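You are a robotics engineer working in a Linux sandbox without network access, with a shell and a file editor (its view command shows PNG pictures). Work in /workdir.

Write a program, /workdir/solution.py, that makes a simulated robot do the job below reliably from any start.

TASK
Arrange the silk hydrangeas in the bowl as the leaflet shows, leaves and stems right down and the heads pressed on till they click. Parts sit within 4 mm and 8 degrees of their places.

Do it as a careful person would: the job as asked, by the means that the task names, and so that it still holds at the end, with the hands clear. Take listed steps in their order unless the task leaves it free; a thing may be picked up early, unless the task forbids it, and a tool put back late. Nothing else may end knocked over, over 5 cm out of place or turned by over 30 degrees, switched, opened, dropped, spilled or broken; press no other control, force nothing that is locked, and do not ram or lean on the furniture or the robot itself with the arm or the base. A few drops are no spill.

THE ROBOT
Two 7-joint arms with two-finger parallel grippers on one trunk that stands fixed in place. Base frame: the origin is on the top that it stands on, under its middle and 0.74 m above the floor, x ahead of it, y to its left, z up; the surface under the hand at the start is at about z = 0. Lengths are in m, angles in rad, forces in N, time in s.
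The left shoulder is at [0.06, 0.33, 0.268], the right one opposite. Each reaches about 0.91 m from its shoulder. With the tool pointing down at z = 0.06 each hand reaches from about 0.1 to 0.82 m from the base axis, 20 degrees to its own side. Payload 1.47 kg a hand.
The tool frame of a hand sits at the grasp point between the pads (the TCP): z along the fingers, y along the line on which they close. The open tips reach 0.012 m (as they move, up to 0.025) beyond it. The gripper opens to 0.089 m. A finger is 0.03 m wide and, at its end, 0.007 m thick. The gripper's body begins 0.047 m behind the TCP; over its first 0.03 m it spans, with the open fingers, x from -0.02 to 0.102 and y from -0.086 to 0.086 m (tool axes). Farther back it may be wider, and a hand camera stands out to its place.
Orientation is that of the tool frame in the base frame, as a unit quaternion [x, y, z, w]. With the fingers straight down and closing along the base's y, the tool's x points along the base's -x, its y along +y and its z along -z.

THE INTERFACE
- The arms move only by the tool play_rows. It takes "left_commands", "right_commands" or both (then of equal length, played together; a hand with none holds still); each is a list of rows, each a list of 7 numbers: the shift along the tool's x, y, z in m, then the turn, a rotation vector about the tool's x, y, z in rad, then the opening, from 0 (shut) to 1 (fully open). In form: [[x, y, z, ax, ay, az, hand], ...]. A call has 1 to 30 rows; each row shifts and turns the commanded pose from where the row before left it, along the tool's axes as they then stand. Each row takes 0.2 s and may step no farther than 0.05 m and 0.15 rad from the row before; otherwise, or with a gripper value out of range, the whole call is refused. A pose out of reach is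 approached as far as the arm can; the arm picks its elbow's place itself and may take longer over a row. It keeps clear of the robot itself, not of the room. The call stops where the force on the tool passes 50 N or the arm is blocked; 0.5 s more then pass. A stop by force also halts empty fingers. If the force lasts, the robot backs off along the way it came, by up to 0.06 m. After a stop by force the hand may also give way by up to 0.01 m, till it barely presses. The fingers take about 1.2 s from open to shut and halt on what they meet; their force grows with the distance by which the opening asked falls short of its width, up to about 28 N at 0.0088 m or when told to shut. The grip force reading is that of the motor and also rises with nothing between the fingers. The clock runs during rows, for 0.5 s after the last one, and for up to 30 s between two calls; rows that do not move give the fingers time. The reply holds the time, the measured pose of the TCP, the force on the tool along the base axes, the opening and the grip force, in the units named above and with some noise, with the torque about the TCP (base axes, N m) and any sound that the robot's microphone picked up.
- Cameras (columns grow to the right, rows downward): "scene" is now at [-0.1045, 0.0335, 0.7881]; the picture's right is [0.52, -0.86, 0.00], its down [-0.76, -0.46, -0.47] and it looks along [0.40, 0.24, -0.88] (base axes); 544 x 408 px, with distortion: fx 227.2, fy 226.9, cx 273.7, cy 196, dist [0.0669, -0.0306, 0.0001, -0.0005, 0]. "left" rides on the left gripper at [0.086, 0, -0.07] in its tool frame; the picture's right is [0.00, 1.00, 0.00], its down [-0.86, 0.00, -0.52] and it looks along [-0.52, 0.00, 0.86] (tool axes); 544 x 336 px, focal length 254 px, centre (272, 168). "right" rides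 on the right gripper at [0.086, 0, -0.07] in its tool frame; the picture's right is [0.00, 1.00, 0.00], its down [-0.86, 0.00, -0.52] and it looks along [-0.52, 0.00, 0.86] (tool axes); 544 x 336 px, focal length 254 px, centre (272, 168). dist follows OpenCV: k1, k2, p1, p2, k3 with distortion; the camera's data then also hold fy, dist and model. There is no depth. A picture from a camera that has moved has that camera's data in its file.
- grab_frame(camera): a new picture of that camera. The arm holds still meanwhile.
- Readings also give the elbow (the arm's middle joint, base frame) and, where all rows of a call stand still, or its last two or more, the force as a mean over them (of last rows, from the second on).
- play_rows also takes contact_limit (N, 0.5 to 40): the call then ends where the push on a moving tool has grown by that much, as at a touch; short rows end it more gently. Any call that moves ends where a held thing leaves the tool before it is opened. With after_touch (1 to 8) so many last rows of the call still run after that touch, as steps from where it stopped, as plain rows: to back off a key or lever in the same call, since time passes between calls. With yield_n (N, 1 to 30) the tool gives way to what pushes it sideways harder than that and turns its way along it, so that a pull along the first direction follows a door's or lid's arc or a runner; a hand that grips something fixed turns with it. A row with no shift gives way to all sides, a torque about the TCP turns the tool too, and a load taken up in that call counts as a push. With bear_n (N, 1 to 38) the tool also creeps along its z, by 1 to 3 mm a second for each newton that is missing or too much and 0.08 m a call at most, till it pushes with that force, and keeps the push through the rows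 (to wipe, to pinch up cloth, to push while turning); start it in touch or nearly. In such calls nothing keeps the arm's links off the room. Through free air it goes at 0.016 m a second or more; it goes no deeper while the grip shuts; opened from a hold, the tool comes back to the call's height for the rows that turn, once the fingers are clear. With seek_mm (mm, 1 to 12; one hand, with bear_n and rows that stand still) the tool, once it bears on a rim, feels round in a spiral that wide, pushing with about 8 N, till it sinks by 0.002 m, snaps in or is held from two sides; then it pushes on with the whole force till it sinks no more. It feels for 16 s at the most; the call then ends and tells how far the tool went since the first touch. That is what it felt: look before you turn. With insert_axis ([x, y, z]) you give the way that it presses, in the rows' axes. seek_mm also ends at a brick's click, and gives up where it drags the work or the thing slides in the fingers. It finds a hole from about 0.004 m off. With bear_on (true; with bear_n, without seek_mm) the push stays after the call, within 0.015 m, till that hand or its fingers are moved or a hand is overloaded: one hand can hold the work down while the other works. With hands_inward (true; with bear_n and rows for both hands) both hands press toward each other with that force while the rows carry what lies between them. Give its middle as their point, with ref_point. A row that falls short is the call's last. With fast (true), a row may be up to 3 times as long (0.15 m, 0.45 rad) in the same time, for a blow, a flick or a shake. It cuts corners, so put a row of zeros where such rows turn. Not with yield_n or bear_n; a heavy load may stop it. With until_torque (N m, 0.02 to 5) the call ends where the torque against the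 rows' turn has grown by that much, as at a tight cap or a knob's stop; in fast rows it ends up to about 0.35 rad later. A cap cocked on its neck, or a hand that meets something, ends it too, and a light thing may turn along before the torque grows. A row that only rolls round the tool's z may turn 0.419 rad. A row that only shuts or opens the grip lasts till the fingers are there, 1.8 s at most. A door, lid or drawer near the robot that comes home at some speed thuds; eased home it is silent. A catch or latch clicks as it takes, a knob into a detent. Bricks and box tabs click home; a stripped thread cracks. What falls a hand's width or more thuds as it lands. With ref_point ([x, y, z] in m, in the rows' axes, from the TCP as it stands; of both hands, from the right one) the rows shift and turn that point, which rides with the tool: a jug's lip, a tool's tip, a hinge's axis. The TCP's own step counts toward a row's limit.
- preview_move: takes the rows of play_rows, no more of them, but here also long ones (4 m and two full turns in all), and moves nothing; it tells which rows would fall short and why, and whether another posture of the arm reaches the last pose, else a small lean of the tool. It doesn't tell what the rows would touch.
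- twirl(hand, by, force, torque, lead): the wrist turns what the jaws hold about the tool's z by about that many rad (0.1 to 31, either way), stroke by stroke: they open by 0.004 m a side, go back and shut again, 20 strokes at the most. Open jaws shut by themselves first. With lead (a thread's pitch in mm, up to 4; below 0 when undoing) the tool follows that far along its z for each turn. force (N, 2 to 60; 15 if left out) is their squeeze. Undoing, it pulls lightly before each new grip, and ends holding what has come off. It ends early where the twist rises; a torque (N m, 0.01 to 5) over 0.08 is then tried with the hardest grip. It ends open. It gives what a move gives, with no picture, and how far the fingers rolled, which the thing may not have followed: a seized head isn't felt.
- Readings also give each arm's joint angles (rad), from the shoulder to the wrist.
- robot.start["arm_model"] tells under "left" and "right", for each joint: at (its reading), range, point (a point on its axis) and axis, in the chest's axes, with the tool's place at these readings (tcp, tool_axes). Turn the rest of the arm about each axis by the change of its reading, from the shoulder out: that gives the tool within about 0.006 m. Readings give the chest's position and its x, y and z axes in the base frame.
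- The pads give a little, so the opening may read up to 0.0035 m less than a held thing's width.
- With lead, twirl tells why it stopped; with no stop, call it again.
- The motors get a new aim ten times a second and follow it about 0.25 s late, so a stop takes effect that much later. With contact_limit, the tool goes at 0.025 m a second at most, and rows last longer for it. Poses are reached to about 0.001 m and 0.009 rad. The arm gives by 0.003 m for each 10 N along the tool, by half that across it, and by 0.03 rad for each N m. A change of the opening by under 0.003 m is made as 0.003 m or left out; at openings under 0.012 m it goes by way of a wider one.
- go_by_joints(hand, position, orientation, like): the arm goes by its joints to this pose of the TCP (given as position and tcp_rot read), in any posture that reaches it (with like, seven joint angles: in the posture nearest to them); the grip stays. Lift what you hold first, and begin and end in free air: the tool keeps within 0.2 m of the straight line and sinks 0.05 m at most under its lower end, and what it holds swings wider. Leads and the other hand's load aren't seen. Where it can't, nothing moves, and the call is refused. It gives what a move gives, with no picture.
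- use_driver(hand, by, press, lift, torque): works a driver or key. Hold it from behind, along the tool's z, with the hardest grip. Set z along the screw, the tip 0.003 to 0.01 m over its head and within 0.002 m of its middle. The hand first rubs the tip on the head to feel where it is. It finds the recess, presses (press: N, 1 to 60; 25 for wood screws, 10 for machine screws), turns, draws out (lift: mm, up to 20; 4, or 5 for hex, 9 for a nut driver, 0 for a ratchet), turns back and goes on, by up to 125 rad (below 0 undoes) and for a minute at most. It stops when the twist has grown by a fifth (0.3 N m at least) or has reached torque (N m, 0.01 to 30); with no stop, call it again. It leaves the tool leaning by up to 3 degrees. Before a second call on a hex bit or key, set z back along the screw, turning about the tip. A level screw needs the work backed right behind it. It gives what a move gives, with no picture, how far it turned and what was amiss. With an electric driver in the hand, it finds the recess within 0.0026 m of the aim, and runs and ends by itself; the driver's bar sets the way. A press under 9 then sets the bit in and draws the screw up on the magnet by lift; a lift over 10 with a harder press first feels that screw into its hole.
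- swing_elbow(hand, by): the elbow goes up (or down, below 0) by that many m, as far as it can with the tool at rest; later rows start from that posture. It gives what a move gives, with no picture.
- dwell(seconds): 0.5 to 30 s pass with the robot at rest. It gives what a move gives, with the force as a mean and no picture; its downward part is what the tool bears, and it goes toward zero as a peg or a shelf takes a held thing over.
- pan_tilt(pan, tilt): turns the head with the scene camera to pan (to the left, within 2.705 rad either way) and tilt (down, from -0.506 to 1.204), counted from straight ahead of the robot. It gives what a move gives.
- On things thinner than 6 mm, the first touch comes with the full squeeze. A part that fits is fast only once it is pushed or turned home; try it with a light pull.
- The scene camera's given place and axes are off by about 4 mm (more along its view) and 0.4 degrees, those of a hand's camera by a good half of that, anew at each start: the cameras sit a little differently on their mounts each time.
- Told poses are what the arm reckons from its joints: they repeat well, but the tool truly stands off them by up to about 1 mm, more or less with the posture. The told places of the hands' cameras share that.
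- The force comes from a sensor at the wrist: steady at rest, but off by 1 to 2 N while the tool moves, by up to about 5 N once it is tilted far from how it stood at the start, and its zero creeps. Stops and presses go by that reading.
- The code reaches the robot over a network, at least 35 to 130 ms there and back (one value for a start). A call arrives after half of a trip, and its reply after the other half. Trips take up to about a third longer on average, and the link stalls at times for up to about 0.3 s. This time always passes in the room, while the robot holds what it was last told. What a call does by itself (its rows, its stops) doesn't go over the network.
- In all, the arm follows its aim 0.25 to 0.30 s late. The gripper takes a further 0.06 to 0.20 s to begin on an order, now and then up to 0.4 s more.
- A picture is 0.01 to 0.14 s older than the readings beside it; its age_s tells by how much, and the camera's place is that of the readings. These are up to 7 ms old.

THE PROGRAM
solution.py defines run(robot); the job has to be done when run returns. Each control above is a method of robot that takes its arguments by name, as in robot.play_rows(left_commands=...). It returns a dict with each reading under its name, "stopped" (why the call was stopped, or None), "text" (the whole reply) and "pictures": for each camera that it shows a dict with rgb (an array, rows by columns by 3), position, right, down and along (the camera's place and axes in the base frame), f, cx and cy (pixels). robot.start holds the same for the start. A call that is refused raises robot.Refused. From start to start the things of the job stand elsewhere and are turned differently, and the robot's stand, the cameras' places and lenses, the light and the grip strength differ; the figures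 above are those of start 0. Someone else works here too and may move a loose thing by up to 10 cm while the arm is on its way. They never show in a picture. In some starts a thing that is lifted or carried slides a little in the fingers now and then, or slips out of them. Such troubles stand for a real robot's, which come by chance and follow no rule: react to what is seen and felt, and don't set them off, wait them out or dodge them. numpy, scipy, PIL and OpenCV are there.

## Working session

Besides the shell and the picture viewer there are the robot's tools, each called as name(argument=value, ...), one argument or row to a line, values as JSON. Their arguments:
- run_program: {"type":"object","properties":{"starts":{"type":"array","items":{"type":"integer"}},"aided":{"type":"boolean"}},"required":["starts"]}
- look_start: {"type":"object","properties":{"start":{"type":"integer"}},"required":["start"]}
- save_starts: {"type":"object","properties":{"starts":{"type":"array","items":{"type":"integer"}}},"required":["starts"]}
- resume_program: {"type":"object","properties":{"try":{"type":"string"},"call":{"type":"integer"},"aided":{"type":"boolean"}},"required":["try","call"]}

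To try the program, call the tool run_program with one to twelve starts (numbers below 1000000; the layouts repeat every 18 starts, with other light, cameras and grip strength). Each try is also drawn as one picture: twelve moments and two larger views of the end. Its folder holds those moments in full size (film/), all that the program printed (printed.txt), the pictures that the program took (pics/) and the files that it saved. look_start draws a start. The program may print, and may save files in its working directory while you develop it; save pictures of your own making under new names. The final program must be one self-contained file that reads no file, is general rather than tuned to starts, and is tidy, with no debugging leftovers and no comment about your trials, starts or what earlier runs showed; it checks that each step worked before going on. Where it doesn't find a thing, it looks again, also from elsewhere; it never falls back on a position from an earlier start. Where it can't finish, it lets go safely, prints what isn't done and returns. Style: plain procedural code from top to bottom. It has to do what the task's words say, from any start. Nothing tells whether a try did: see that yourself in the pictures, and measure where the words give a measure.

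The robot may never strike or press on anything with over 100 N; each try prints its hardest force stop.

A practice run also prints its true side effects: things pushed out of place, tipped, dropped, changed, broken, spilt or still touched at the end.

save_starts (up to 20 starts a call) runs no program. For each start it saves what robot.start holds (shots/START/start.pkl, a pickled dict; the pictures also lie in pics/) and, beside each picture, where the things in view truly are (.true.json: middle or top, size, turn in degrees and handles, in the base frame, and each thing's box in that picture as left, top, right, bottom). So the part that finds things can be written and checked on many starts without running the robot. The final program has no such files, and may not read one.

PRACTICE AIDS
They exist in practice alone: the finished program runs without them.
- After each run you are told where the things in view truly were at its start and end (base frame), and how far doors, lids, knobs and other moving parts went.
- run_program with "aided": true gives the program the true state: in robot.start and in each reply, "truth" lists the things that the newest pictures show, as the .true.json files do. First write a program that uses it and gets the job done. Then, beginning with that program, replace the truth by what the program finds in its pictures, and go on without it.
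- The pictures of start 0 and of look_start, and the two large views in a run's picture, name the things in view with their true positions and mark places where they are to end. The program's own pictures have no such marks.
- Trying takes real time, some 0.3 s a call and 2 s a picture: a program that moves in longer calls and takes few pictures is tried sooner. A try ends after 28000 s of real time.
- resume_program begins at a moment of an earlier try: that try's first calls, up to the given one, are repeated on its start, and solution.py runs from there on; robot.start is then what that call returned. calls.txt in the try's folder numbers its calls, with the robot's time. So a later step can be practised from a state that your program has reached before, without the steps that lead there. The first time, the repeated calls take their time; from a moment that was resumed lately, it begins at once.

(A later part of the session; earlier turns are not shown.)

run_program(
  starts=[1,2,3,14,16,19,20,21,32,34,37,38],
  aided=true,
)

```text
start 1: the program ran to its end; ended at 1105 s after 776 calls; force stops 0; side effects: none; picture: runs/028_start1/film.png
truly, at the start (base frame, m): hydrangea leaf middle [0.373, 0.032, 0.038], turned 180.0 degrees; hydrangea leaf middle [0.373, -0.032, 0.038], turned 180.0 degrees; hydrangea leaf middle [0.373, -0.096, 0.038], turned 180.0 degrees; hydrangea leaf middle [0.261, 0.032, 0.038], turned 180.0 degrees; hydrangea leaf middle [0.261, -0.032, 0.038], turned 180.0 degrees; hydrangea leaf middle [0.261, -0.096, 0.038], turned 180.0 degrees; long stem middle [0.402, 0.098, 0.07], turned -90.0 degrees; short stem middle [0.222, 0.098, 0.052], turned -90.0 degrees; short stem middle [0.252, 0.098, 0.052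], turned -90.0 degrees; short stem middle [0.282, 0.098, 0.052], turned -90.0 degrees; short stem middle [0.312, 0.098, 0.052], turned -90.0 degrees; short stem middle [0.342, 0.098, 0.052], turned -90.0 degrees; short stem middle [0.372, 0.098, 0.052], turned -90.0 degrees; pink hydrangea head middle [0.322, 0.583, 0.049], turned -90.0 degrees; blue hydrangea head middle [0.402, 0.583, 0.049], turned -90.0 degrees; white hydrangea head middle [0.322, 0.663, 0.049], turned -90.0 degrees
truly, at the end (base frame, m): hydrangea leaf middle [0.399, 0.229, 0.074], turned -30.0 degrees; hydrangea leaf middle [0.297, 0.405, 0.074], turned 90.0 degrees; hydrangea leaf middle [0.399, 0.346, 0.074], turned 30.0 degrees; hydrangea leaf middle [0.195, 0.346, 0.074], turned 150.0 degrees; hydrangea leaf middle [0.196, 0.228, 0.074], turned -150.0 degrees; hydrangea leaf middle [0.297, 0.17, 0.074], turned -90.0 degrees; long stem middle [0.297, 0.287, 0.099], turned -90.0 degrees; short stem middle [0.357, 0.288, 0.081], turned -150.0 degrees; short stem middle [0.328, 0.236, 0.081], turned -59.0 degrees; short stem middle [0.267, 0.236, 0.081], turned -77.0 degrees; short stem middle [0.237, 0.288, 0.081], turned -45.0 degrees; short stem middle [0.267, 0.34, 0.081], turned -75.0 degrees; pink hydrangea head middle [0.298, 0.287, 0.165], turned -90.0 degrees; white hydrangea head middle [0.327, 0.34, 0.129], turned -135.0 degrees; blue hydrangea head middle [0.267, 0.236, 0.129], turned -164.0 degrees; white hydrangea head middle [0.327, 0.236, 0.129], turned -20.0 degrees
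The arrangement is complete.

start 2: the program ran to its end; ended at 1205 s after 821 calls; force stops 0; side effects: none; picture: runs/028_start2/film.png
truly, at the start (base frame, m): hydrangea leaf middle [0.373, 0.032, 0.038], turned 180.0 degrees; hydrangea leaf middle [0.373, -0.032, 0.038], turned 180.0 degrees; hydrangea leaf middle [0.373, -0.096, 0.038], turned 180.0 degrees; hydrangea leaf middle [0.261, 0.032, 0.038], turned 180.0 degrees; hydrangea leaf middle [0.261, -0.032, 0.038], turned 180.0 degrees; hydrangea leaf middle [0.261, -0.096, 0.038], turned 180.0 degrees; long stem middle [0.402, 0.098, 0.07], turned -90.0 degrees; short stem middle [0.222, 0.098, 0.052], turned -90.0 degrees; short stem middle [0.252, 0.098, 0.052], turned -90.0 degrees; short stem middle [0.282, 0.098, 0.052], turned -90.0 degrees; short stem middle [0.312, 0.098, 0.052], turned -90.0 degrees; short stem middle [0.342, 0.098, 0.052], turned -90.0 degrees; short stem middle [0.372, 0.098, 0.052], turned -90.0 degrees; pink hydrangea head middle [0.322, 0.583, 0.049], turned -90.0 degrees; white hydrangea head middle [0.242, 0.663, 0.049], turned -90.0 degrees; blue hydrangea head middle [0.402, 0.583, 0.049], turned -90.0 degrees
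truly, at the end (base frame, m): hydrangea leaf middle [0.399, 0.23, 0.074], turned -30.0 degrees; hydrangea leaf middle [0.298, 0.406, 0.074], turned 90.0 degrees; hydrangea leaf middle [0.399, 0.347, 0.074], turned 30.0 degrees; hydrangea leaf middle [0.195, 0.347, 0.074], turned 150.0 degrees; hydrangea leaf middle [0.195, 0.23, 0.074], turned -150.0 degrees; hydrangea leaf middle [0.298, 0.171, 0.074], turned -90.0 degrees; long stem middle [0.297, 0.289, 0.099], turned -89.0 degrees; short stem middle [0.237, 0.288, 0.081], turned -151.0 degrees; short stem middle [0.327, 0.237, 0.081], turned -62.0 degrees; short stem middle [0.267, 0.236, 0.081], turned -61.0 degrees; short stem middle [0.357, 0.289, 0.081], turned -151.0 degrees; short stem middle [0.267, 0.34, 0.081], turned -105.0 degrees; pink hydrangea head middle [0.297, 0.289, 0.165], turned -93.0 degrees; white hydrangea head middle [0.238, 0.289, 0.129], turned -90.0 degrees; blue hydrangea head middle [0.267, 0.236, 0.129], turned 87.0 degrees; white hydrangea head middle [0.327, 0.237, 0.129], turned 62.0 degrees
The arrangement is complete.

start 3: the program ran to its end; ended at 1290 s after 876 calls; force stops 0; side effects: none; picture: runs/028_start3/film.png
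truly, at the start (base frame, m): hydrangea leaf middle [0.373, 0.032, 0.038], turned 180.0 degrees; hydrangea leaf middle [0.373, -0.032, 0.038], turned 180.0 degrees; hydrangea leaf middle [0.373, -0.096, 0.038], turned 180.0 degrees; hydrangea leaf middle [0.261, 0.032, 0.038], turned 180.0 degrees; hydrangea leaf middle [0.261, -0.032, 0.038], turned 180.0 degrees; hydrangea leaf middle [0.261, -0.096, 0.038], turned 180.0 degrees; long stem middle [0.402, 0.098, 0.07], turned -90.0 degrees; short stem middle [0.222, 0.098, 0.052], turned -90.0 degrees; short stem middle [0.252, 0.098, 0.052], turned -90.0 degrees; short stem middle [0.282, 0.098, 0.052], turned -90.0 degrees; short stem middle [0.312, 0.098, 0.052], turned -90.0 degrees; short stem middle [0.342, 0.098, 0.052], turned -90.0 degrees; short stem middle [0.372, 0.098, 0.052], turned -90.0 degrees; pink hydrangea head middle [0.322, 0.583, 0.049], turned -90.0 degrees; white hydrangea head middle [0.242, 0.663, 0.049], turned -90.0 degrees; blue hydrangea head middle [0.402, 0.583, 0.049], turned -90.0 degrees
truly, at the end (base frame, m): hydrangea leaf middle [0.399, 0.229, 0.074], turned -30.0 degrees; hydrangea leaf middle [0.298, 0.405, 0.074], turned 90.0 degrees; hydrangea leaf middle [0.297, 0.17, 0.074], turned -90.0 degrees; hydrangea leaf middle [0.195, 0.229, 0.074], turned -150.0 degrees; hydrangea leaf middle [0.195, 0.346, 0.074], turned 150.0 degrees; hydrangea leaf middle [0.399, 0.346, 0.074], turned 30.0 degrees; long stem middle [0.297, 0.288, 0.099], turned -91.0 degrees; short stem middle [0.357, 0.287, 0.081], turned -29.0 degrees; short stem middle [0.327, 0.236, 0.081], turned -119.0 degrees; short stem middle [0.267, 0.236, 0.081], turned -60.0 degrees; short stem middle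 [0.237, 0.288, 0.081], turned -31.0 degrees; pink hydrangea head middle [0.297, 0.289, 0.165], turned -90.0 degrees; white hydrangea head middle [0.327, 0.236, 0.129], turned 9.0 degrees; blue hydrangea head middle [0.267, 0.236, 0.129], turned -115.0 degrees; white hydrangea head middle [0.237, 0.288, 0.129], turned -122.0 degrees; blue hydrangea head middle [0.357, 0.287, 0.129], turned 135.0 degrees
Straightening the pink head.
The arrangement is complete.

start 14: the program ran to its end; ended at 1290 s after 902 calls; force stops 0; side effects: none; picture: runs/028_start14/film.png
truly, at the start (base frame, m): hydrangea leaf middle [0.373, 0.032, 0.038], turned 180.0 degrees; hydrangea leaf middle [0.373, -0.032, 0.038], turned 180.0 degrees; hydrangea leaf middle [0.373, -0.096, 0.038], turned 180.0 degrees; hydrangea leaf middle [0.261, 0.032, 0.038], turned 180.0 degrees; hydrangea leaf middle [0.261, -0.032, 0.038], turned 180.0 degrees; hydrangea leaf middle [0.261, -0.096, 0.038], turned 180.0 degrees; long stem middle [0.402, 0.098, 0.07], turned -90.0 degrees; short stem middle [0.312, 0.098, 0.052], turned -90.0 degrees; short stem middle [0.372, 0.098, 0.052], turned -90.0 degrees; pink hydrangea head middle [0.322, 0.583, 0.049], turned -90.0 degrees; blue hydrangea head middle [0.402, 0.583, 0.049], turned -90.0 degrees; white hydrangea head middle [0.322, 0.663, 0.049], turned -90.0 degrees; white hydrangea head middle [0.322, 0.503, 0.049], turned -90.0 degrees; leaflet middle [0.632, 0.371, 0.133], turned -90.0 degrees; purple face cloth middle [0.606, -0.021, 0.027], its own corners [[0.63, 0.092, 0.003], [0.665, -0.027, 0.005], [0.569, -0.134, 0.003], [0.666, 0.001, 0.039]], 22% lying open; flower bowl middle [0.297, 0.288, 0.046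], turned -90.0 degrees
truly, at the end (base frame, m): hydrangea leaf middle [0.399, 0.232, 0.074], turned -29.0 degrees; hydrangea leaf middle [0.295, 0.407, 0.074], turned 91.0 degrees; hydrangea leaf middle [0.398, 0.35, 0.074], turned 31.0 degrees; hydrangea leaf middle [0.196, 0.23, 0.074], turned -149.0 degrees; hydrangea leaf middle [0.194, 0.347, 0.074], turned 151.0 degrees; hydrangea leaf middle [0.299, 0.172, 0.074], turned -89.0 degrees; long stem middle [0.297, 0.29, 0.099], turned -90.0 degrees; short stem middle [0.266, 0.342, 0.081], turned -91.0 degrees; short stem middle [0.357, 0.291, 0.081], turned -149.0 degrees; short stem middle [0.328, 0.238, 0.081], turned -118.0 degrees; short stem middle [0.268, 0.237, 0.081], turned -60.0 degrees; short stem middle [0.237, 0.289, 0.081], turned -135.0 degrees; pink hydrangea head middle [0.297, 0.291, 0.165], turned -89.0 degrees; white hydrangea head middle [0.237, 0.289, 0.129], turned -60.0 degrees; blue hydrangea head middle [0.267, 0.237, 0.129], turned 152.0 degrees; white hydrangea head middle [0.328, 0.238, 0.129], turned -149.0 degrees
The arrangement is complete.

start 16: the program ran to its end; ended at 1254 s after 860 calls; force stops 0; side effects: none; picture: runs/028_start16/film.png
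truly, at the start (base frame, m): hydrangea leaf middle [0.373, 0.032, 0.038], turned -180.0 degrees; hydrangea leaf middle [0.373, -0.032, 0.038], turned -180.0 degrees; hydrangea leaf middle [0.373, -0.096, 0.038], turned -180.0 degrees; hydrangea leaf middle [0.261, 0.032, 0.038], turned -180.0 degrees; hydrangea leaf middle [0.261, -0.032, 0.038], turned -180.0 degrees; hydrangea leaf middle [0.261, -0.096, 0.038], turned -180.0 degrees; long stem middle [0.402, 0.098, 0.07], turned -90.0 degrees; short stem middle [0.312, 0.098, 0.052], turned -90.0 degrees; short stem middle [0.342, 0.098, 0.052], turned -90.0 degrees; short stem middle [0.372, 0.098, 0.052], turned -90.0 degrees; pink hydrangea head middle [0.322, 0.583, 0.049], turned -90.0 degrees; white hydrangea head middle [0.242, 0.663, 0.049], turned -90.0 degrees; blue hydrangea head middle [0.402, 0.583, 0.049], turned -90.0 degrees; white hydrangea head middle [0.322, 0.663, 0.049], turned -90.0 degrees; blue hydrangea head middle [0.242, 0.503, 0.049], turned -90.0 degrees; white hydrangea head middle [0.322, 0.503, 0.049], turned -90.0 degrees
truly, at the end (base frame, m): hydrangea leaf middle [0.195, 0.346, 0.074], turned 150.0 degrees; hydrangea leaf middle [0.297, 0.171, 0.074], turned -90.0 degrees; hydrangea leaf middle [0.399, 0.23, 0.074], turned -30.0 degrees; hydrangea leaf middle [0.297, 0.406, 0.074], turned 90.0 degrees; hydrangea leaf middle [0.195, 0.229, 0.074], turned -150.0 degrees; hydrangea leaf middle [0.399, 0.347, 0.074], turned 30.0 degrees; long stem middle [0.297, 0.288, 0.099], turned -89.0 degrees; short stem middle [0.357, 0.288, 0.081], turned 36.0 degrees; short stem middle [0.266, 0.34, 0.081], turned -29.0 degrees; short stem middle [0.327, 0.237, 0.081], turned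 -120.0 degrees; short stem middle [0.267, 0.236, 0.081], turned -61.0 degrees; short stem middle [0.237, 0.288, 0.081], turned -30.0 degrees; pink hydrangea head middle [0.297, 0.288, 0.165], turned -90.0 degrees; white hydrangea head middle [0.237, 0.288, 0.129], turned -90.0 degrees; blue hydrangea head middle [0.357, 0.288, 0.129], turned -179.0 degrees; white hydrangea head middle [0.327, 0.237, 0.129], turned -180.0 degrees
The arrangement is complete.

start 19: the program ran to its end; ended at 1181 s after 800 calls; force stops 0; side effects: none; picture: runs/028_start19/film.png
truly, at the start (base frame, m): hydrangea leaf middle [0.373, 0.032, 0.038], turned 180.0 degrees; hydrangea leaf middle [0.373, -0.032, 0.038], turned 180.0 degrees; hydrangea leaf middle [0.373, -0.096, 0.038], turned 180.0 degrees; hydrangea leaf middle [0.261, 0.032, 0.038], turned 180.0 degrees; hydrangea leaf middle [0.261, -0.032, 0.038], turned 180.0 degrees; hydrangea leaf middle [0.261, -0.096, 0.038], turned 180.0 degrees; long stem middle [0.402, 0.098, 0.07], turned -90.0 degrees; short stem middle [0.222, 0.098, 0.052], turned -90.0 degrees; short stem middle [0.252, 0.098, 0.052], turned -90.0 degrees; short stem middle [0.282, 0.098, 0.052], turned -90.0 degrees; short stem middle [0.312, 0.098, 0.052], turned -90.0 degrees; short stem middle [0.342, 0.098, 0.052], turned -90.0 degrees; short stem middle [0.372, 0.098, 0.052], turned -90.0 degrees; pink hydrangea head middle [0.322, 0.583, 0.049], turned -90.0 degrees; white hydrangea head middle [0.242, 0.663, 0.049], turned -90.0 degrees; blue hydrangea head middle [0.402, 0.583, 0.049], turned -90.0 degrees
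truly, at the end (base frame, m): hydrangea leaf middle [0.4, 0.231, 0.074], turned -30.0 degrees; hydrangea leaf middle [0.296, 0.406, 0.074], turned 90.0 degrees; hydrangea leaf middle [0.398, 0.348, 0.074], turned 30.0 degrees; hydrangea leaf middle [0.195, 0.346, 0.074], turned 150.0 degrees; hydrangea leaf middle [0.195, 0.23, 0.074], turned -150.0 degrees; hydrangea leaf middle [0.298, 0.171, 0.074], turned -90.0 degrees; long stem middle [0.297, 0.288, 0.099], turned -90.0 degrees; short stem middle [0.237, 0.288, 0.081], turned -149.0 degrees; short stem middle [0.357, 0.289, 0.081], turned -150.0 degrees; short stem middle [0.328, 0.237, 0.081], turned -120.0 degrees; short stem middle [0.268, 0.237, 0.081], turned -61.0 degrees; short stem middle [0.267, 0.341, 0.081], turned -90.0 degrees; pink hydrangea head middle [0.297, 0.289, 0.165], turned -95.0 degrees; white hydrangea head middle [0.326, 0.341, 0.129], turned 46.0 degrees; blue hydrangea head middle [0.267, 0.341, 0.129], turned -90.0 degrees; white hydrangea head middle [0.237, 0.288, 0.129], turned -88.0 degrees
The arrangement is complete.

start 20: the program ran to its end; ended at 1702 s after 1115 calls; force stops 0; side effects: hy head3 on the floor; picture: runs/028_start20/film.png
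truly, at the start (base frame, m): hydrangea leaf middle [0.373, 0.032, 0.038], turned 180.0 degrees; hydrangea leaf middle [0.373, -0.032, 0.038], turned 180.0 degrees; hydrangea leaf middle [0.373, -0.096, 0.038], turned 180.0 degrees; hydrangea leaf middle [0.261, 0.032, 0.038], turned 180.0 degrees; hydrangea leaf middle [0.261, -0.032, 0.038], turned 180.0 degrees; hydrangea leaf middle [0.261, -0.096, 0.038], turned 180.0 degrees; long stem middle [0.402, 0.098, 0.07], turned -90.0 degrees; short stem middle [0.312, 0.098, 0.052], turned -90.0 degrees; short stem middle [0.342, 0.098, 0.052], turned -90.0 degrees; short stem middle [0.372, 0.098, 0.052], turned -90.0 degrees; pink hydrangea head middle [0.322, 0.583, 0.049], turned -90.0 degrees; blue hydrangea head middle [0.402, 0.583, 0.049], turned -90.0 degrees; white hydrangea head middle [0.322, 0.663, 0.049], turned -90.0 degrees; white hydrangea head middle [0.322, 0.503, 0.049], turned -90.0 degrees; purple face cloth middle [0.606, -0.021, 0.027], its own corners [[0.63, 0.092, 0.003], [0.665, -0.027, 0.005], [0.569, -0.134, 0.003], [0.666, 0.001, 0.039]], 22% lying open; flower bowl middle [0.297, 0.288, 0.046], turned -90.0 degrees
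truly, at the end (base frame, m): hydrangea leaf middle [0.195, 0.229, 0.074], turned -150.0 degrees; hydrangea leaf middle [0.297, 0.17, 0.074], turned -90.0 degrees; hydrangea leaf middle [0.399, 0.23, 0.074], turned -30.0 degrees; hydrangea leaf middle [0.297, 0.406, 0.074], turned 90.0 degrees; hydrangea leaf middle [0.195, 0.347, 0.074], turned 150.0 degrees; hydrangea leaf middle [0.399, 0.347, 0.074], turned 30.0 degrees; long stem middle [0.297, 0.288, 0.099], turned -90.0 degrees; short stem middle [0.237, 0.288, 0.081], turned -30.0 degrees; short stem middle [0.327, 0.34, 0.081], turned -90.0 degrees; short stem middle [0.327, 0.236, 0.081], turned -59.0 degrees; short stem middle [0.267, 0.236, 0.081], turned -61.0 degrees; short stem middle [0.267, 0.34, 0.081], turned -89.0 degrees; short stem middle [0.357, 0.288, 0.081], turned -149.0 degrees; pink hydrangea head middle [0.322, 0.583, 0.049], turned -84.0 degrees; white hydrangea head middle [0.327, 0.34, 0.129], turned 75.0 degrees; blue hydrangea head middle [0.267, 0.34, 0.129], turned 127.0 degrees
ning / FULL_OPENING]]})
                ~~~~~~~~~~~~~~~~~~~^^^^^^^^^^^^^^^^^^^^^^^^^^^^^^^^^^^^^^^^^^^^^^^^^^^^^^^^^^^^^^^^^^^^^^
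  File "solution.py", line 1689, in g
    if rig.reply['t'] > _TMAX: raise SystemError('time')
                               ^^^^^^^^^^^^^^^^^^^^^^^^^
SystemError: time

start 21: the program ran to its end; ended at 1214 s after 807 calls; force stops 0; side effects: none; picture: runs/028_start21/film.png
truly, at the start (base frame, m): hydrangea leaf middle [0.373, 0.032, 0.038], turned -180.0 degrees; hydrangea leaf middle [0.373, -0.032, 0.038], turned -180.0 degrees; hydrangea leaf middle [0.373, -0.096, 0.038], turned -180.0 degrees; hydrangea leaf middle [0.261, 0.032, 0.038], turned -180.0 degrees; hydrangea leaf middle [0.261, -0.032, 0.038], turned -180.0 degrees; hydrangea leaf middle [0.261, -0.096, 0.038], turned -180.0 degrees; long stem middle [0.402, 0.098, 0.07], turned -90.0 degrees; short stem middle [0.252, 0.098, 0.052], turned -90.0 degrees; short stem middle [0.282, 0.098, 0.052], turned -90.0 degrees; short stem middle [0.312, 0.098, 0.052], turned -90.0 degrees; short stem middle [0.342, 0.098, 0.052], turned -90.0 degrees; short stem middle [0.372, 0.098, 0.052], turned -90.0 degrees; pink hydrangea head middle [0.322, 0.583, 0.049], turned -90.0 degrees; white hydrangea head middle [0.242, 0.663, 0.049], turned -90.0 degrees; blue hydrangea head middle [0.402, 0.583, 0.049], turned -90.0 degrees; white hydrangea head middle [0.322, 0.663, 0.049], turned -90.0 degrees
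truly, at the end (base frame, m): hydrangea leaf middle [0.399, 0.229, 0.074], turned -30.0 degrees; hydrangea leaf middle [0.195, 0.229, 0.074], turned -150.0 degrees; hydrangea leaf middle [0.399, 0.347, 0.074], turned 30.0 degrees; hydrangea leaf middle [0.195, 0.346, 0.074], turned 150.0 degrees; hydrangea leaf middle [0.297, 0.406, 0.074], turned 90.0 degrees; hydrangea leaf middle [0.297, 0.17, 0.074], turned -90.0 degrees; long stem middle [0.297, 0.288, 0.099], turned -91.0 degrees; short stem middle [0.327, 0.34, 0.081], turned -91.0 degrees; short stem middle [0.327, 0.236, 0.081], turned -119.0 degrees; short stem middle [0.267, 0.236, 0.081], turned -61.0 degrees; short stem middle [0.357, 0.288, 0.081], turned -151.0 degrees; short stem middle [0.237, 0.288, 0.081], turned -29.0 degrees; pink hydrangea head middle [0.297, 0.287, 0.165], turned -95.0 degrees; white hydrangea head middle [0.237, 0.288, 0.129], turned -90.0 degrees; blue hydrangea head middle [0.267, 0.236, 0.129], turned -64.0 degrees; white hydrangea head middle [0.327, 0.341, 0.129], turned -122.0 degrees
The arrangement is complete.

start 32: the program ran to its end; ended at 1701 s after 1097 calls; force stops 0; side effects: none; picture: runs/028_start32/film.png
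truly, at the start (base frame, m): hydrangea leaf middle [0.373, 0.032, 0.038], turned -180.0 degrees; hydrangea leaf middle [0.373, -0.032, 0.038], turned -180.0 degrees; hydrangea leaf middle [0.373, -0.096, 0.038], turned -180.0 degrees; hydrangea leaf middle [0.261, 0.032, 0.038], turned -180.0 degrees; hydrangea leaf middle [0.261, -0.032, 0.038], turned -180.0 degrees; hydrangea leaf middle [0.261, -0.096, 0.038], turned -180.0 degrees; long stem middle [0.402, 0.098, 0.07], turned -90.0 degrees; short stem middle [0.222, 0.098, 0.052], turned -90.0 degrees; short stem middle [0.252, 0.098, 0.052], turned -90.0 degrees; short stem middle [0.282, 0.098, 0.052], turned -90.0 degrees; short stem middle [0.312, 0.098, 0.052], turned -90.0 degrees; short stem middle [0.342, 0.098, 0.052], turned -90.0 degrees; short stem middle [0.372, 0.098, 0.052], turned -90.0 degrees; pink hydrangea head middle [0.322, 0.583, 0.049], turned -90.0 degrees; white hydrangea head middle [0.242, 0.663, 0.049], turned -90.0 degrees; blue hydrangea head middle [0.402, 0.583, 0.049], turned -90.0 degrees
truly, at the end (base frame, m): hydrangea leaf middle [0.196, 0.347, 0.074], turned 150.0 degrees; hydrangea leaf middle [0.297, 0.17, 0.074], turned -90.0 degrees; hydrangea leaf middle [0.399, 0.346, 0.074], turned 30.0 degrees; hydrangea leaf middle [0.298, 0.405, 0.074], turned 90.0 degrees; hydrangea leaf middle [0.195, 0.229, 0.074], turned -150.0 degrees; hydrangea leaf middle [0.398, 0.228, 0.074], turned -30.0 degrees; long stem middle [0.297, 0.288, 0.099], turned -90.0 degrees; short stem middle [0.267, 0.34, 0.081], turned -90.0 degrees; short stem middle [0.327, 0.235, 0.081], turned -60.0 degrees; short stem middle [0.267, 0.236, 0.081], turned -61.0 degrees; short stem middle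 [0.327, 0.34, 0.081], turned -150.0 degrees; short stem middle [0.237, 0.288, 0.081], turned -135.0 degrees; pink hydrangea head middle [0.322, 0.583, 0.049], turned -95.0 degrees; white hydrangea head middle [0.327, 0.236, 0.129], turned 48.0 degrees; blue hydrangea head middle [0.357, 0.288, 0.129], turned -1.0 degrees; white hydrangea head middle [0.237, 0.288, 0.129], turned -90.0 degrees
 rows[first:first + 30]}, **limits))
               ~~~~~~~~~~~~~~~~~~~^^^^^^^^^^^^^^^^^^^^^^^^^^^^^^^^^^^^^^^^^^^^^^^^^^^^^^^^^^
  File "solution.py", line 1689, in g
    if rig.reply['t'] > _TMAX: raise SystemError('time')
                               ^^^^^^^^^^^^^^^^^^^^^^^^^
SystemError: time

start 34: the program ran to its end; ended at 1257 s after 887 calls; force stops 0; side effects: none; picture: runs/028_start34/film.png
truly, at the start (base frame, m): hydrangea leaf middle [0.373, 0.032, 0.038], turned 180.0 degrees; hydrangea leaf middle [0.373, -0.032, 0.038], turned 180.0 degrees; hydrangea leaf middle [0.373, -0.096, 0.038], turned 180.0 degrees; hydrangea leaf middle [0.261, 0.032, 0.038], turned 180.0 degrees; hydrangea leaf middle [0.261, -0.032, 0.038], turned 180.0 degrees; hydrangea leaf middle [0.261, -0.096, 0.038], turned 180.0 degrees; long stem middle [0.402, 0.098, 0.07], turned -90.0 degrees; short stem middle [0.222, 0.098, 0.052], turned -90.0 degrees; short stem middle [0.252, 0.098, 0.052], turned -90.0 degrees; short stem middle [0.282, 0.098, 0.052], turned -90.0 degrees; short stem middle [0.312, 0.098, 0.052], turned -90.0 degrees; short stem middle [0.342, 0.098, 0.052], turned -90.0 degrees; short stem middle [0.372, 0.098, 0.052], turned -90.0 degrees; pink hydrangea head middle [0.322, 0.583, 0.049], turned -90.0 degrees; white hydrangea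 head middle [0.242, 0.663, 0.049], turned -90.0 degrees; blue hydrangea head middle [0.402, 0.583, 0.049], turned -90.0 degrees
truly, at the end (base frame, m): hydrangea leaf middle [0.195, 0.347, 0.074], turned 150.0 degrees; hydrangea leaf middle [0.297, 0.17, 0.074], turned -90.0 degrees; hydrangea leaf middle [0.399, 0.229, 0.074], turned -30.0 degrees; hydrangea leaf middle [0.297, 0.405, 0.074], turned 90.0 degrees; hydrangea leaf middle [0.195, 0.229, 0.074], turned -150.0 degrees; hydrangea leaf middle [0.399, 0.346, 0.074], turned 30.0 degrees; long stem middle [0.296, 0.288, 0.099], turned -90.0 degrees; short stem middle [0.267, 0.34, 0.081], turned -89.0 degrees; short stem middle [0.237, 0.288, 0.081], turned -29.0 degrees; short stem middle [0.327, 0.236, 0.081], turned -58.0 degrees; short stem middle [0.267, 0.235, 0.081], turned -59.0 degrees; short stem middle [0.357, 0.288, 0.081], turned -149.0 degrees; short stem middle [0.327, 0.34, 0.081], turned -151.0 degrees; pink hydrangea head middle [0.296, 0.289, 0.165], turned -90.0 degrees; white hydrangea head middle [0.327, 0.34, 0.129], turned -44.0 degrees; blue hydrangea head middle [0.267, 0.236, 0.129], turned -133.0 degrees
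The arrangement is complete.

start 37: the program ran to its end; ended at 1421 s after 973 calls; force stops 0; side effects: none; picture: runs/028_start37/film.png
truly, at the start (base frame, m): hydrangea leaf middle [0.373, 0.032, 0.038], turned -180.0 degrees; hydrangea leaf middle [0.373, -0.032, 0.038], turned -180.0 degrees; hydrangea leaf middle [0.373, -0.096, 0.038], turned -180.0 degrees; hydrangea leaf middle [0.261, 0.032, 0.038], turned -180.0 degrees; hydrangea leaf middle [0.261, -0.032, 0.038], turned -180.0 degrees; hydrangea leaf middle [0.261, -0.096, 0.038], turned -180.0 degrees; long stem middle [0.402, 0.098, 0.07], turned -90.0 degrees; short stem middle [0.222, 0.098, 0.052], turned -90.0 degrees; short stem middle [0.252, 0.098, 0.052], turned -90.0 degrees; short stem middle [0.282, 0.098, 0.052], turned -90.0 degrees; short stem middle [0.312, 0.098, 0.052], turned -90.0 degrees; short stem middle [0.342, 0.098, 0.052], turned -90.0 degrees; short stem middle [0.372, 0.098, 0.052], turned -90.0 degrees; pink hydrangea head middle [0.322, 0.583, 0.049], turned -90.0 degrees; white hydrangea head middle [0.242, 0.663, 0.049], turned -90.0 degrees; blue hydrangea head middle [0.402, 0.583, 0.049], turned -90.0 degrees
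truly, at the end (base frame, m): hydrangea leaf middle [0.397, 0.231, 0.074], turned -32.0 degrees; hydrangea leaf middle [0.301, 0.41, 0.074], turned 88.0 degrees; hydrangea leaf middle [0.401, 0.348, 0.074], turned 28.0 degrees; hydrangea leaf middle [0.197, 0.355, 0.074], turned 148.0 degrees; hydrangea leaf middle [0.193, 0.237, 0.074], turned -152.0 degrees; hydrangea leaf middle [0.294, 0.175, 0.074], turned -92.0 degrees; long stem middle [0.297, 0.293, 0.099], turned -92.0 degrees; short stem middle [0.326, 0.24, 0.081], turned -89.0 degrees; short stem middle [0.328, 0.344, 0.081], turned 27.0 degrees; short stem middle [0.266, 0.242, 0.081], turned -105.0 degrees; short stem middle [0.237, 0.295, 0.081], turned -3.0 degrees; short stem middle [0.357, 0.291, 0.081], turned -46.0 degrees; pink hydrangea head middle [0.297, 0.293, 0.165], turned -100.0 degrees; white hydrangea head middle [0.236, 0.295, 0.129], turned -93.0 degrees; blue hydrangea head middle [0.266, 0.242, 0.129], turned -122.0 degrees; white hydrangea head middle [0.326, 0.24, 0.129], turned -102.0 degrees
The arrangement is complete.

start 38: the program ran to its end; ended at 1161 s after 790 calls; force stops 0; side effects: hy head1 on the floor; picture: runs/028_start38/film.png
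truly, at the start (base frame, m): hydrangea leaf middle [0.373, 0.032, 0.038], turned -180.0 degrees; hydrangea leaf middle [0.373, -0.032, 0.038], turned -180.0 degrees; hydrangea leaf middle [0.373, -0.096, 0.038], turned -180.0 degrees; hydrangea leaf middle [0.261, 0.032, 0.038], turned -180.0 degrees; hydrangea leaf middle [0.261, -0.032, 0.038], turned -180.0 degrees; hydrangea leaf middle [0.261, -0.096, 0.038], turned -180.0 degrees; long stem middle [0.402, 0.098, 0.07], turned -90.0 degrees; short stem middle [0.252, 0.098, 0.052], turned -90.0 degrees; short stem middle [0.282, 0.098, 0.052], turned -90.0 degrees; short stem middle [0.312, 0.098, 0.052], turned -90.0 degrees; short stem middle [0.342, 0.098, 0.052], turned -90.0 degrees; short stem middle [0.372, 0.098, 0.052], turned -90.0 degrees; pink hydrangea head middle [0.322, 0.583, 0.049], turned -90.0 degrees; white hydrangea head middle [0.242, 0.663, 0.049], turned -90.0 degrees; blue hydrangea head middle [0.402, 0.583, 0.049], turned -90.0 degrees; white hydrangea head middle [0.322, 0.663, 0.049], turned -90.0 degrees
truly, at the end (base frame, m): hydrangea leaf middle [0.399, 0.229, 0.074], turned -30.0 degrees; hydrangea leaf middle [0.297, 0.406, 0.074], turned 90.0 degrees; hydrangea leaf middle [0.399, 0.347, 0.074], turned 30.0 degrees; hydrangea leaf middle [0.195, 0.347, 0.074], turned 150.0 degrees; hydrangea leaf middle [0.195, 0.229, 0.074], turned -150.0 degrees; hydrangea leaf middle [0.297, 0.171, 0.074], turned -90.0 degrees; long stem middle [0.297, 0.288, 0.099], turned -90.0 degrees; short stem middle [0.327, 0.237, 0.081], turned -30.0 degrees; short stem middle [0.357, 0.288, 0.081], turned -150.0 degrees; short stem middle [0.267, 0.236, 0.081], turned -117.0 degrees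; short stem middle [0.237, 0.288, 0.081], turned -3.0 degrees; short stem middle [0.327, 0.34, 0.081], turned -89.0 degrees; pink hydrangea head middle [0.297, 0.289, 0.165], turned -83.0 degrees; blue hydrangea head middle [0.267, 0.34, 0.129], turned 154.0 degrees; white hydrangea head middle [0.327, 0.34, 0.129], turned -45.0 degrees; blue hydrangea head middle [0.357, 0.288, 0.129], turned 164.0 degrees
The arrangement is complete.
```

```bash
cd /workdir; ls runs | tail -30; for s in 20 32; do echo == $s; grep -E "DROP|MAKE_ROOM|PRINT" runs/028_start$s/out.txt | cut -c1-220 | head -70; done
```

```text
026_start334
026_start335
026_start336
026_start337
026_start339
026_start341
027_start1
027_start14
027_start16
027_start19
027_start2
027_start20
027_start21
027_start3
027_start32
027_start34
027_start37
027_start38
028_start1
028_start14
028_start16
028_start19
028_start2
028_start20
028_start21
028_start3
028_start32
028_start34
028_start37
028_start38
== 20
 508.1 DROP white head 1 6 [321.5 663.5  64.2]
 511.8 PRINT Trying again: the white head slipped out of the left hand.
 536.7 DROP white head 5 6 [241.7 663.1  64.6]
 540.9 PRINT Trying again: the white head slipped out of the left hand.
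 788.1 PRINT LOST white head
 801.3 DROP blue head 1 6 [241.7 583.4  65.5]
 804.9 PRINT Trying again: the blue head slipped out of the left hand.
 827.6 DROP blue head 5 6 [401.2 583.3  65.2]
 831.7 PRINT Trying again: the blue head slipped out of the left hand.
 887.6 DROP blue head 4 6 [242.  583.5  64.9]
 891.2 PRINT Trying again: the blue head slipped out of the left hand.
 953.1 PRINT Trying again: the blue head in the left hand could not be made out.
1021.6 PRINT Trying again: the blue head in the left hand could not be made out.
1085.3 PRINT Trying again: the blue head in the left hand could not be made out.
1158.2 PRINT Trying again: the blue head in the left hand could not be made out.
1224.9 PRINT Trying again: the blue head in the left hand could not be made out.
1291.5 PRINT Trying again: the blue head in the left hand could not be made out.
1358.2 PRINT Trying again: the blue head in the left hand could not be made out.
1516.3 PRINT Trying again: the blue head in the left hand could not be made out.
1569.7 PRINT Trying again: the blue head in the left hand could not be made out.
1621.5 PRINT Trying again: the blue head in the left hand could not be made out.
1672.7 PRINT Trying again: the blue head in the left hand could not be made out.
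1702.0 PRINT Traceback (most recent call last):
== 32
 225.8 PRINT Trying again: the leaf slipped out of the left hand.
 407.7 PRINT Trying again: the short stem shifted in the fingers.
 556.4 DROP white head 1 6 [241.4 663.9  62.7]
 560.0 PRINT Trying again: the white head slipped out of the left hand.
 584.1 DROP white head 3 6 [241.5 664.   62.7]
 587.9 PRINT Trying again: the white head slipped out of the left hand.
 639.1 DROP white head 3 6 [321.3 504.6  63.4]
 642.8 PRINT Trying again: the white head slipped out of the left hand.
 667.8 DROP white head 1 6 [321.3 504.2  63.9]
 671.5 PRINT Trying again: the white head slipped out of the left hand.
 816.6 DROP blue head 5 6 [241.8 583.1  62.4]
 820.9 PRINT Trying again: the blue head slipped out of the left hand.
 845.4 DROP blue head 1 6 [401.4 584.1  63.7]
 849.1 PRINT Trying again: the blue head slipped out of the left hand.
 957.3 PRINT Trying again: the blue head shifted in the right hand.
1021.5 PRINT Trying again: the blue head in the left hand could not be made out.
1054.9 DROP blue head 2 6 [241.2 503.6  63.6]
1058.6 PRINT Trying again: the blue head slipped out of the left hand.
1122.1 PRINT Trying again: the blue head in the left hand could not be made out.
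1187.6 PRINT Trying again: the blue head in the left hand could not be made out.
1252.4 PRINT Trying again: the blue head in the left hand could not be made out.
1318.6 PRINT Trying again: the blue head in the left hand could not be made out.
1392.7 PRINT Trying again: the blue head in the left hand could not be made out.
1456.7 PRINT Trying again: the blue head in the left hand could not be made out.
1522.1 PRINT Trying again: the blue head in the left hand could not be made out.
1586.5 PRINT Trying again: the blue head in the left hand could not be made out.
1611.1 DROP blue head 2 6 [241.2 503.4  64.1]
1614.8 PRINT Trying again: the blue head slipped out of the left hand.
1681.8 PRINT Trying again: the blue head in the left hand could not be made out.
1700.6 PRINT Traceback (most recent call last):
```

```bash
cd /workdir; wc -l src/*; cat dev/build.sh
```

```text
   92 src/a_geometry.py
  123 src/b_shapes.py
  197 src/c_vision.py
  168 src/d_search.py
  210 src/e_arms.py
  132 src/f_grasps.py
  200 src/g_table.py
  396 src/h_handling.py
   89 src/i_job.py
 1607 total
#!/bin/bash
cd /workdir; cat src/[a-z]_*.py > solution.py; for f in "$@"; do cat dev/$f.py >> solution.py; done; python3 -m py_compile solution.py && python3 -m pyflakes solution.py 2>/dev/null; wc -l solution.py
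```

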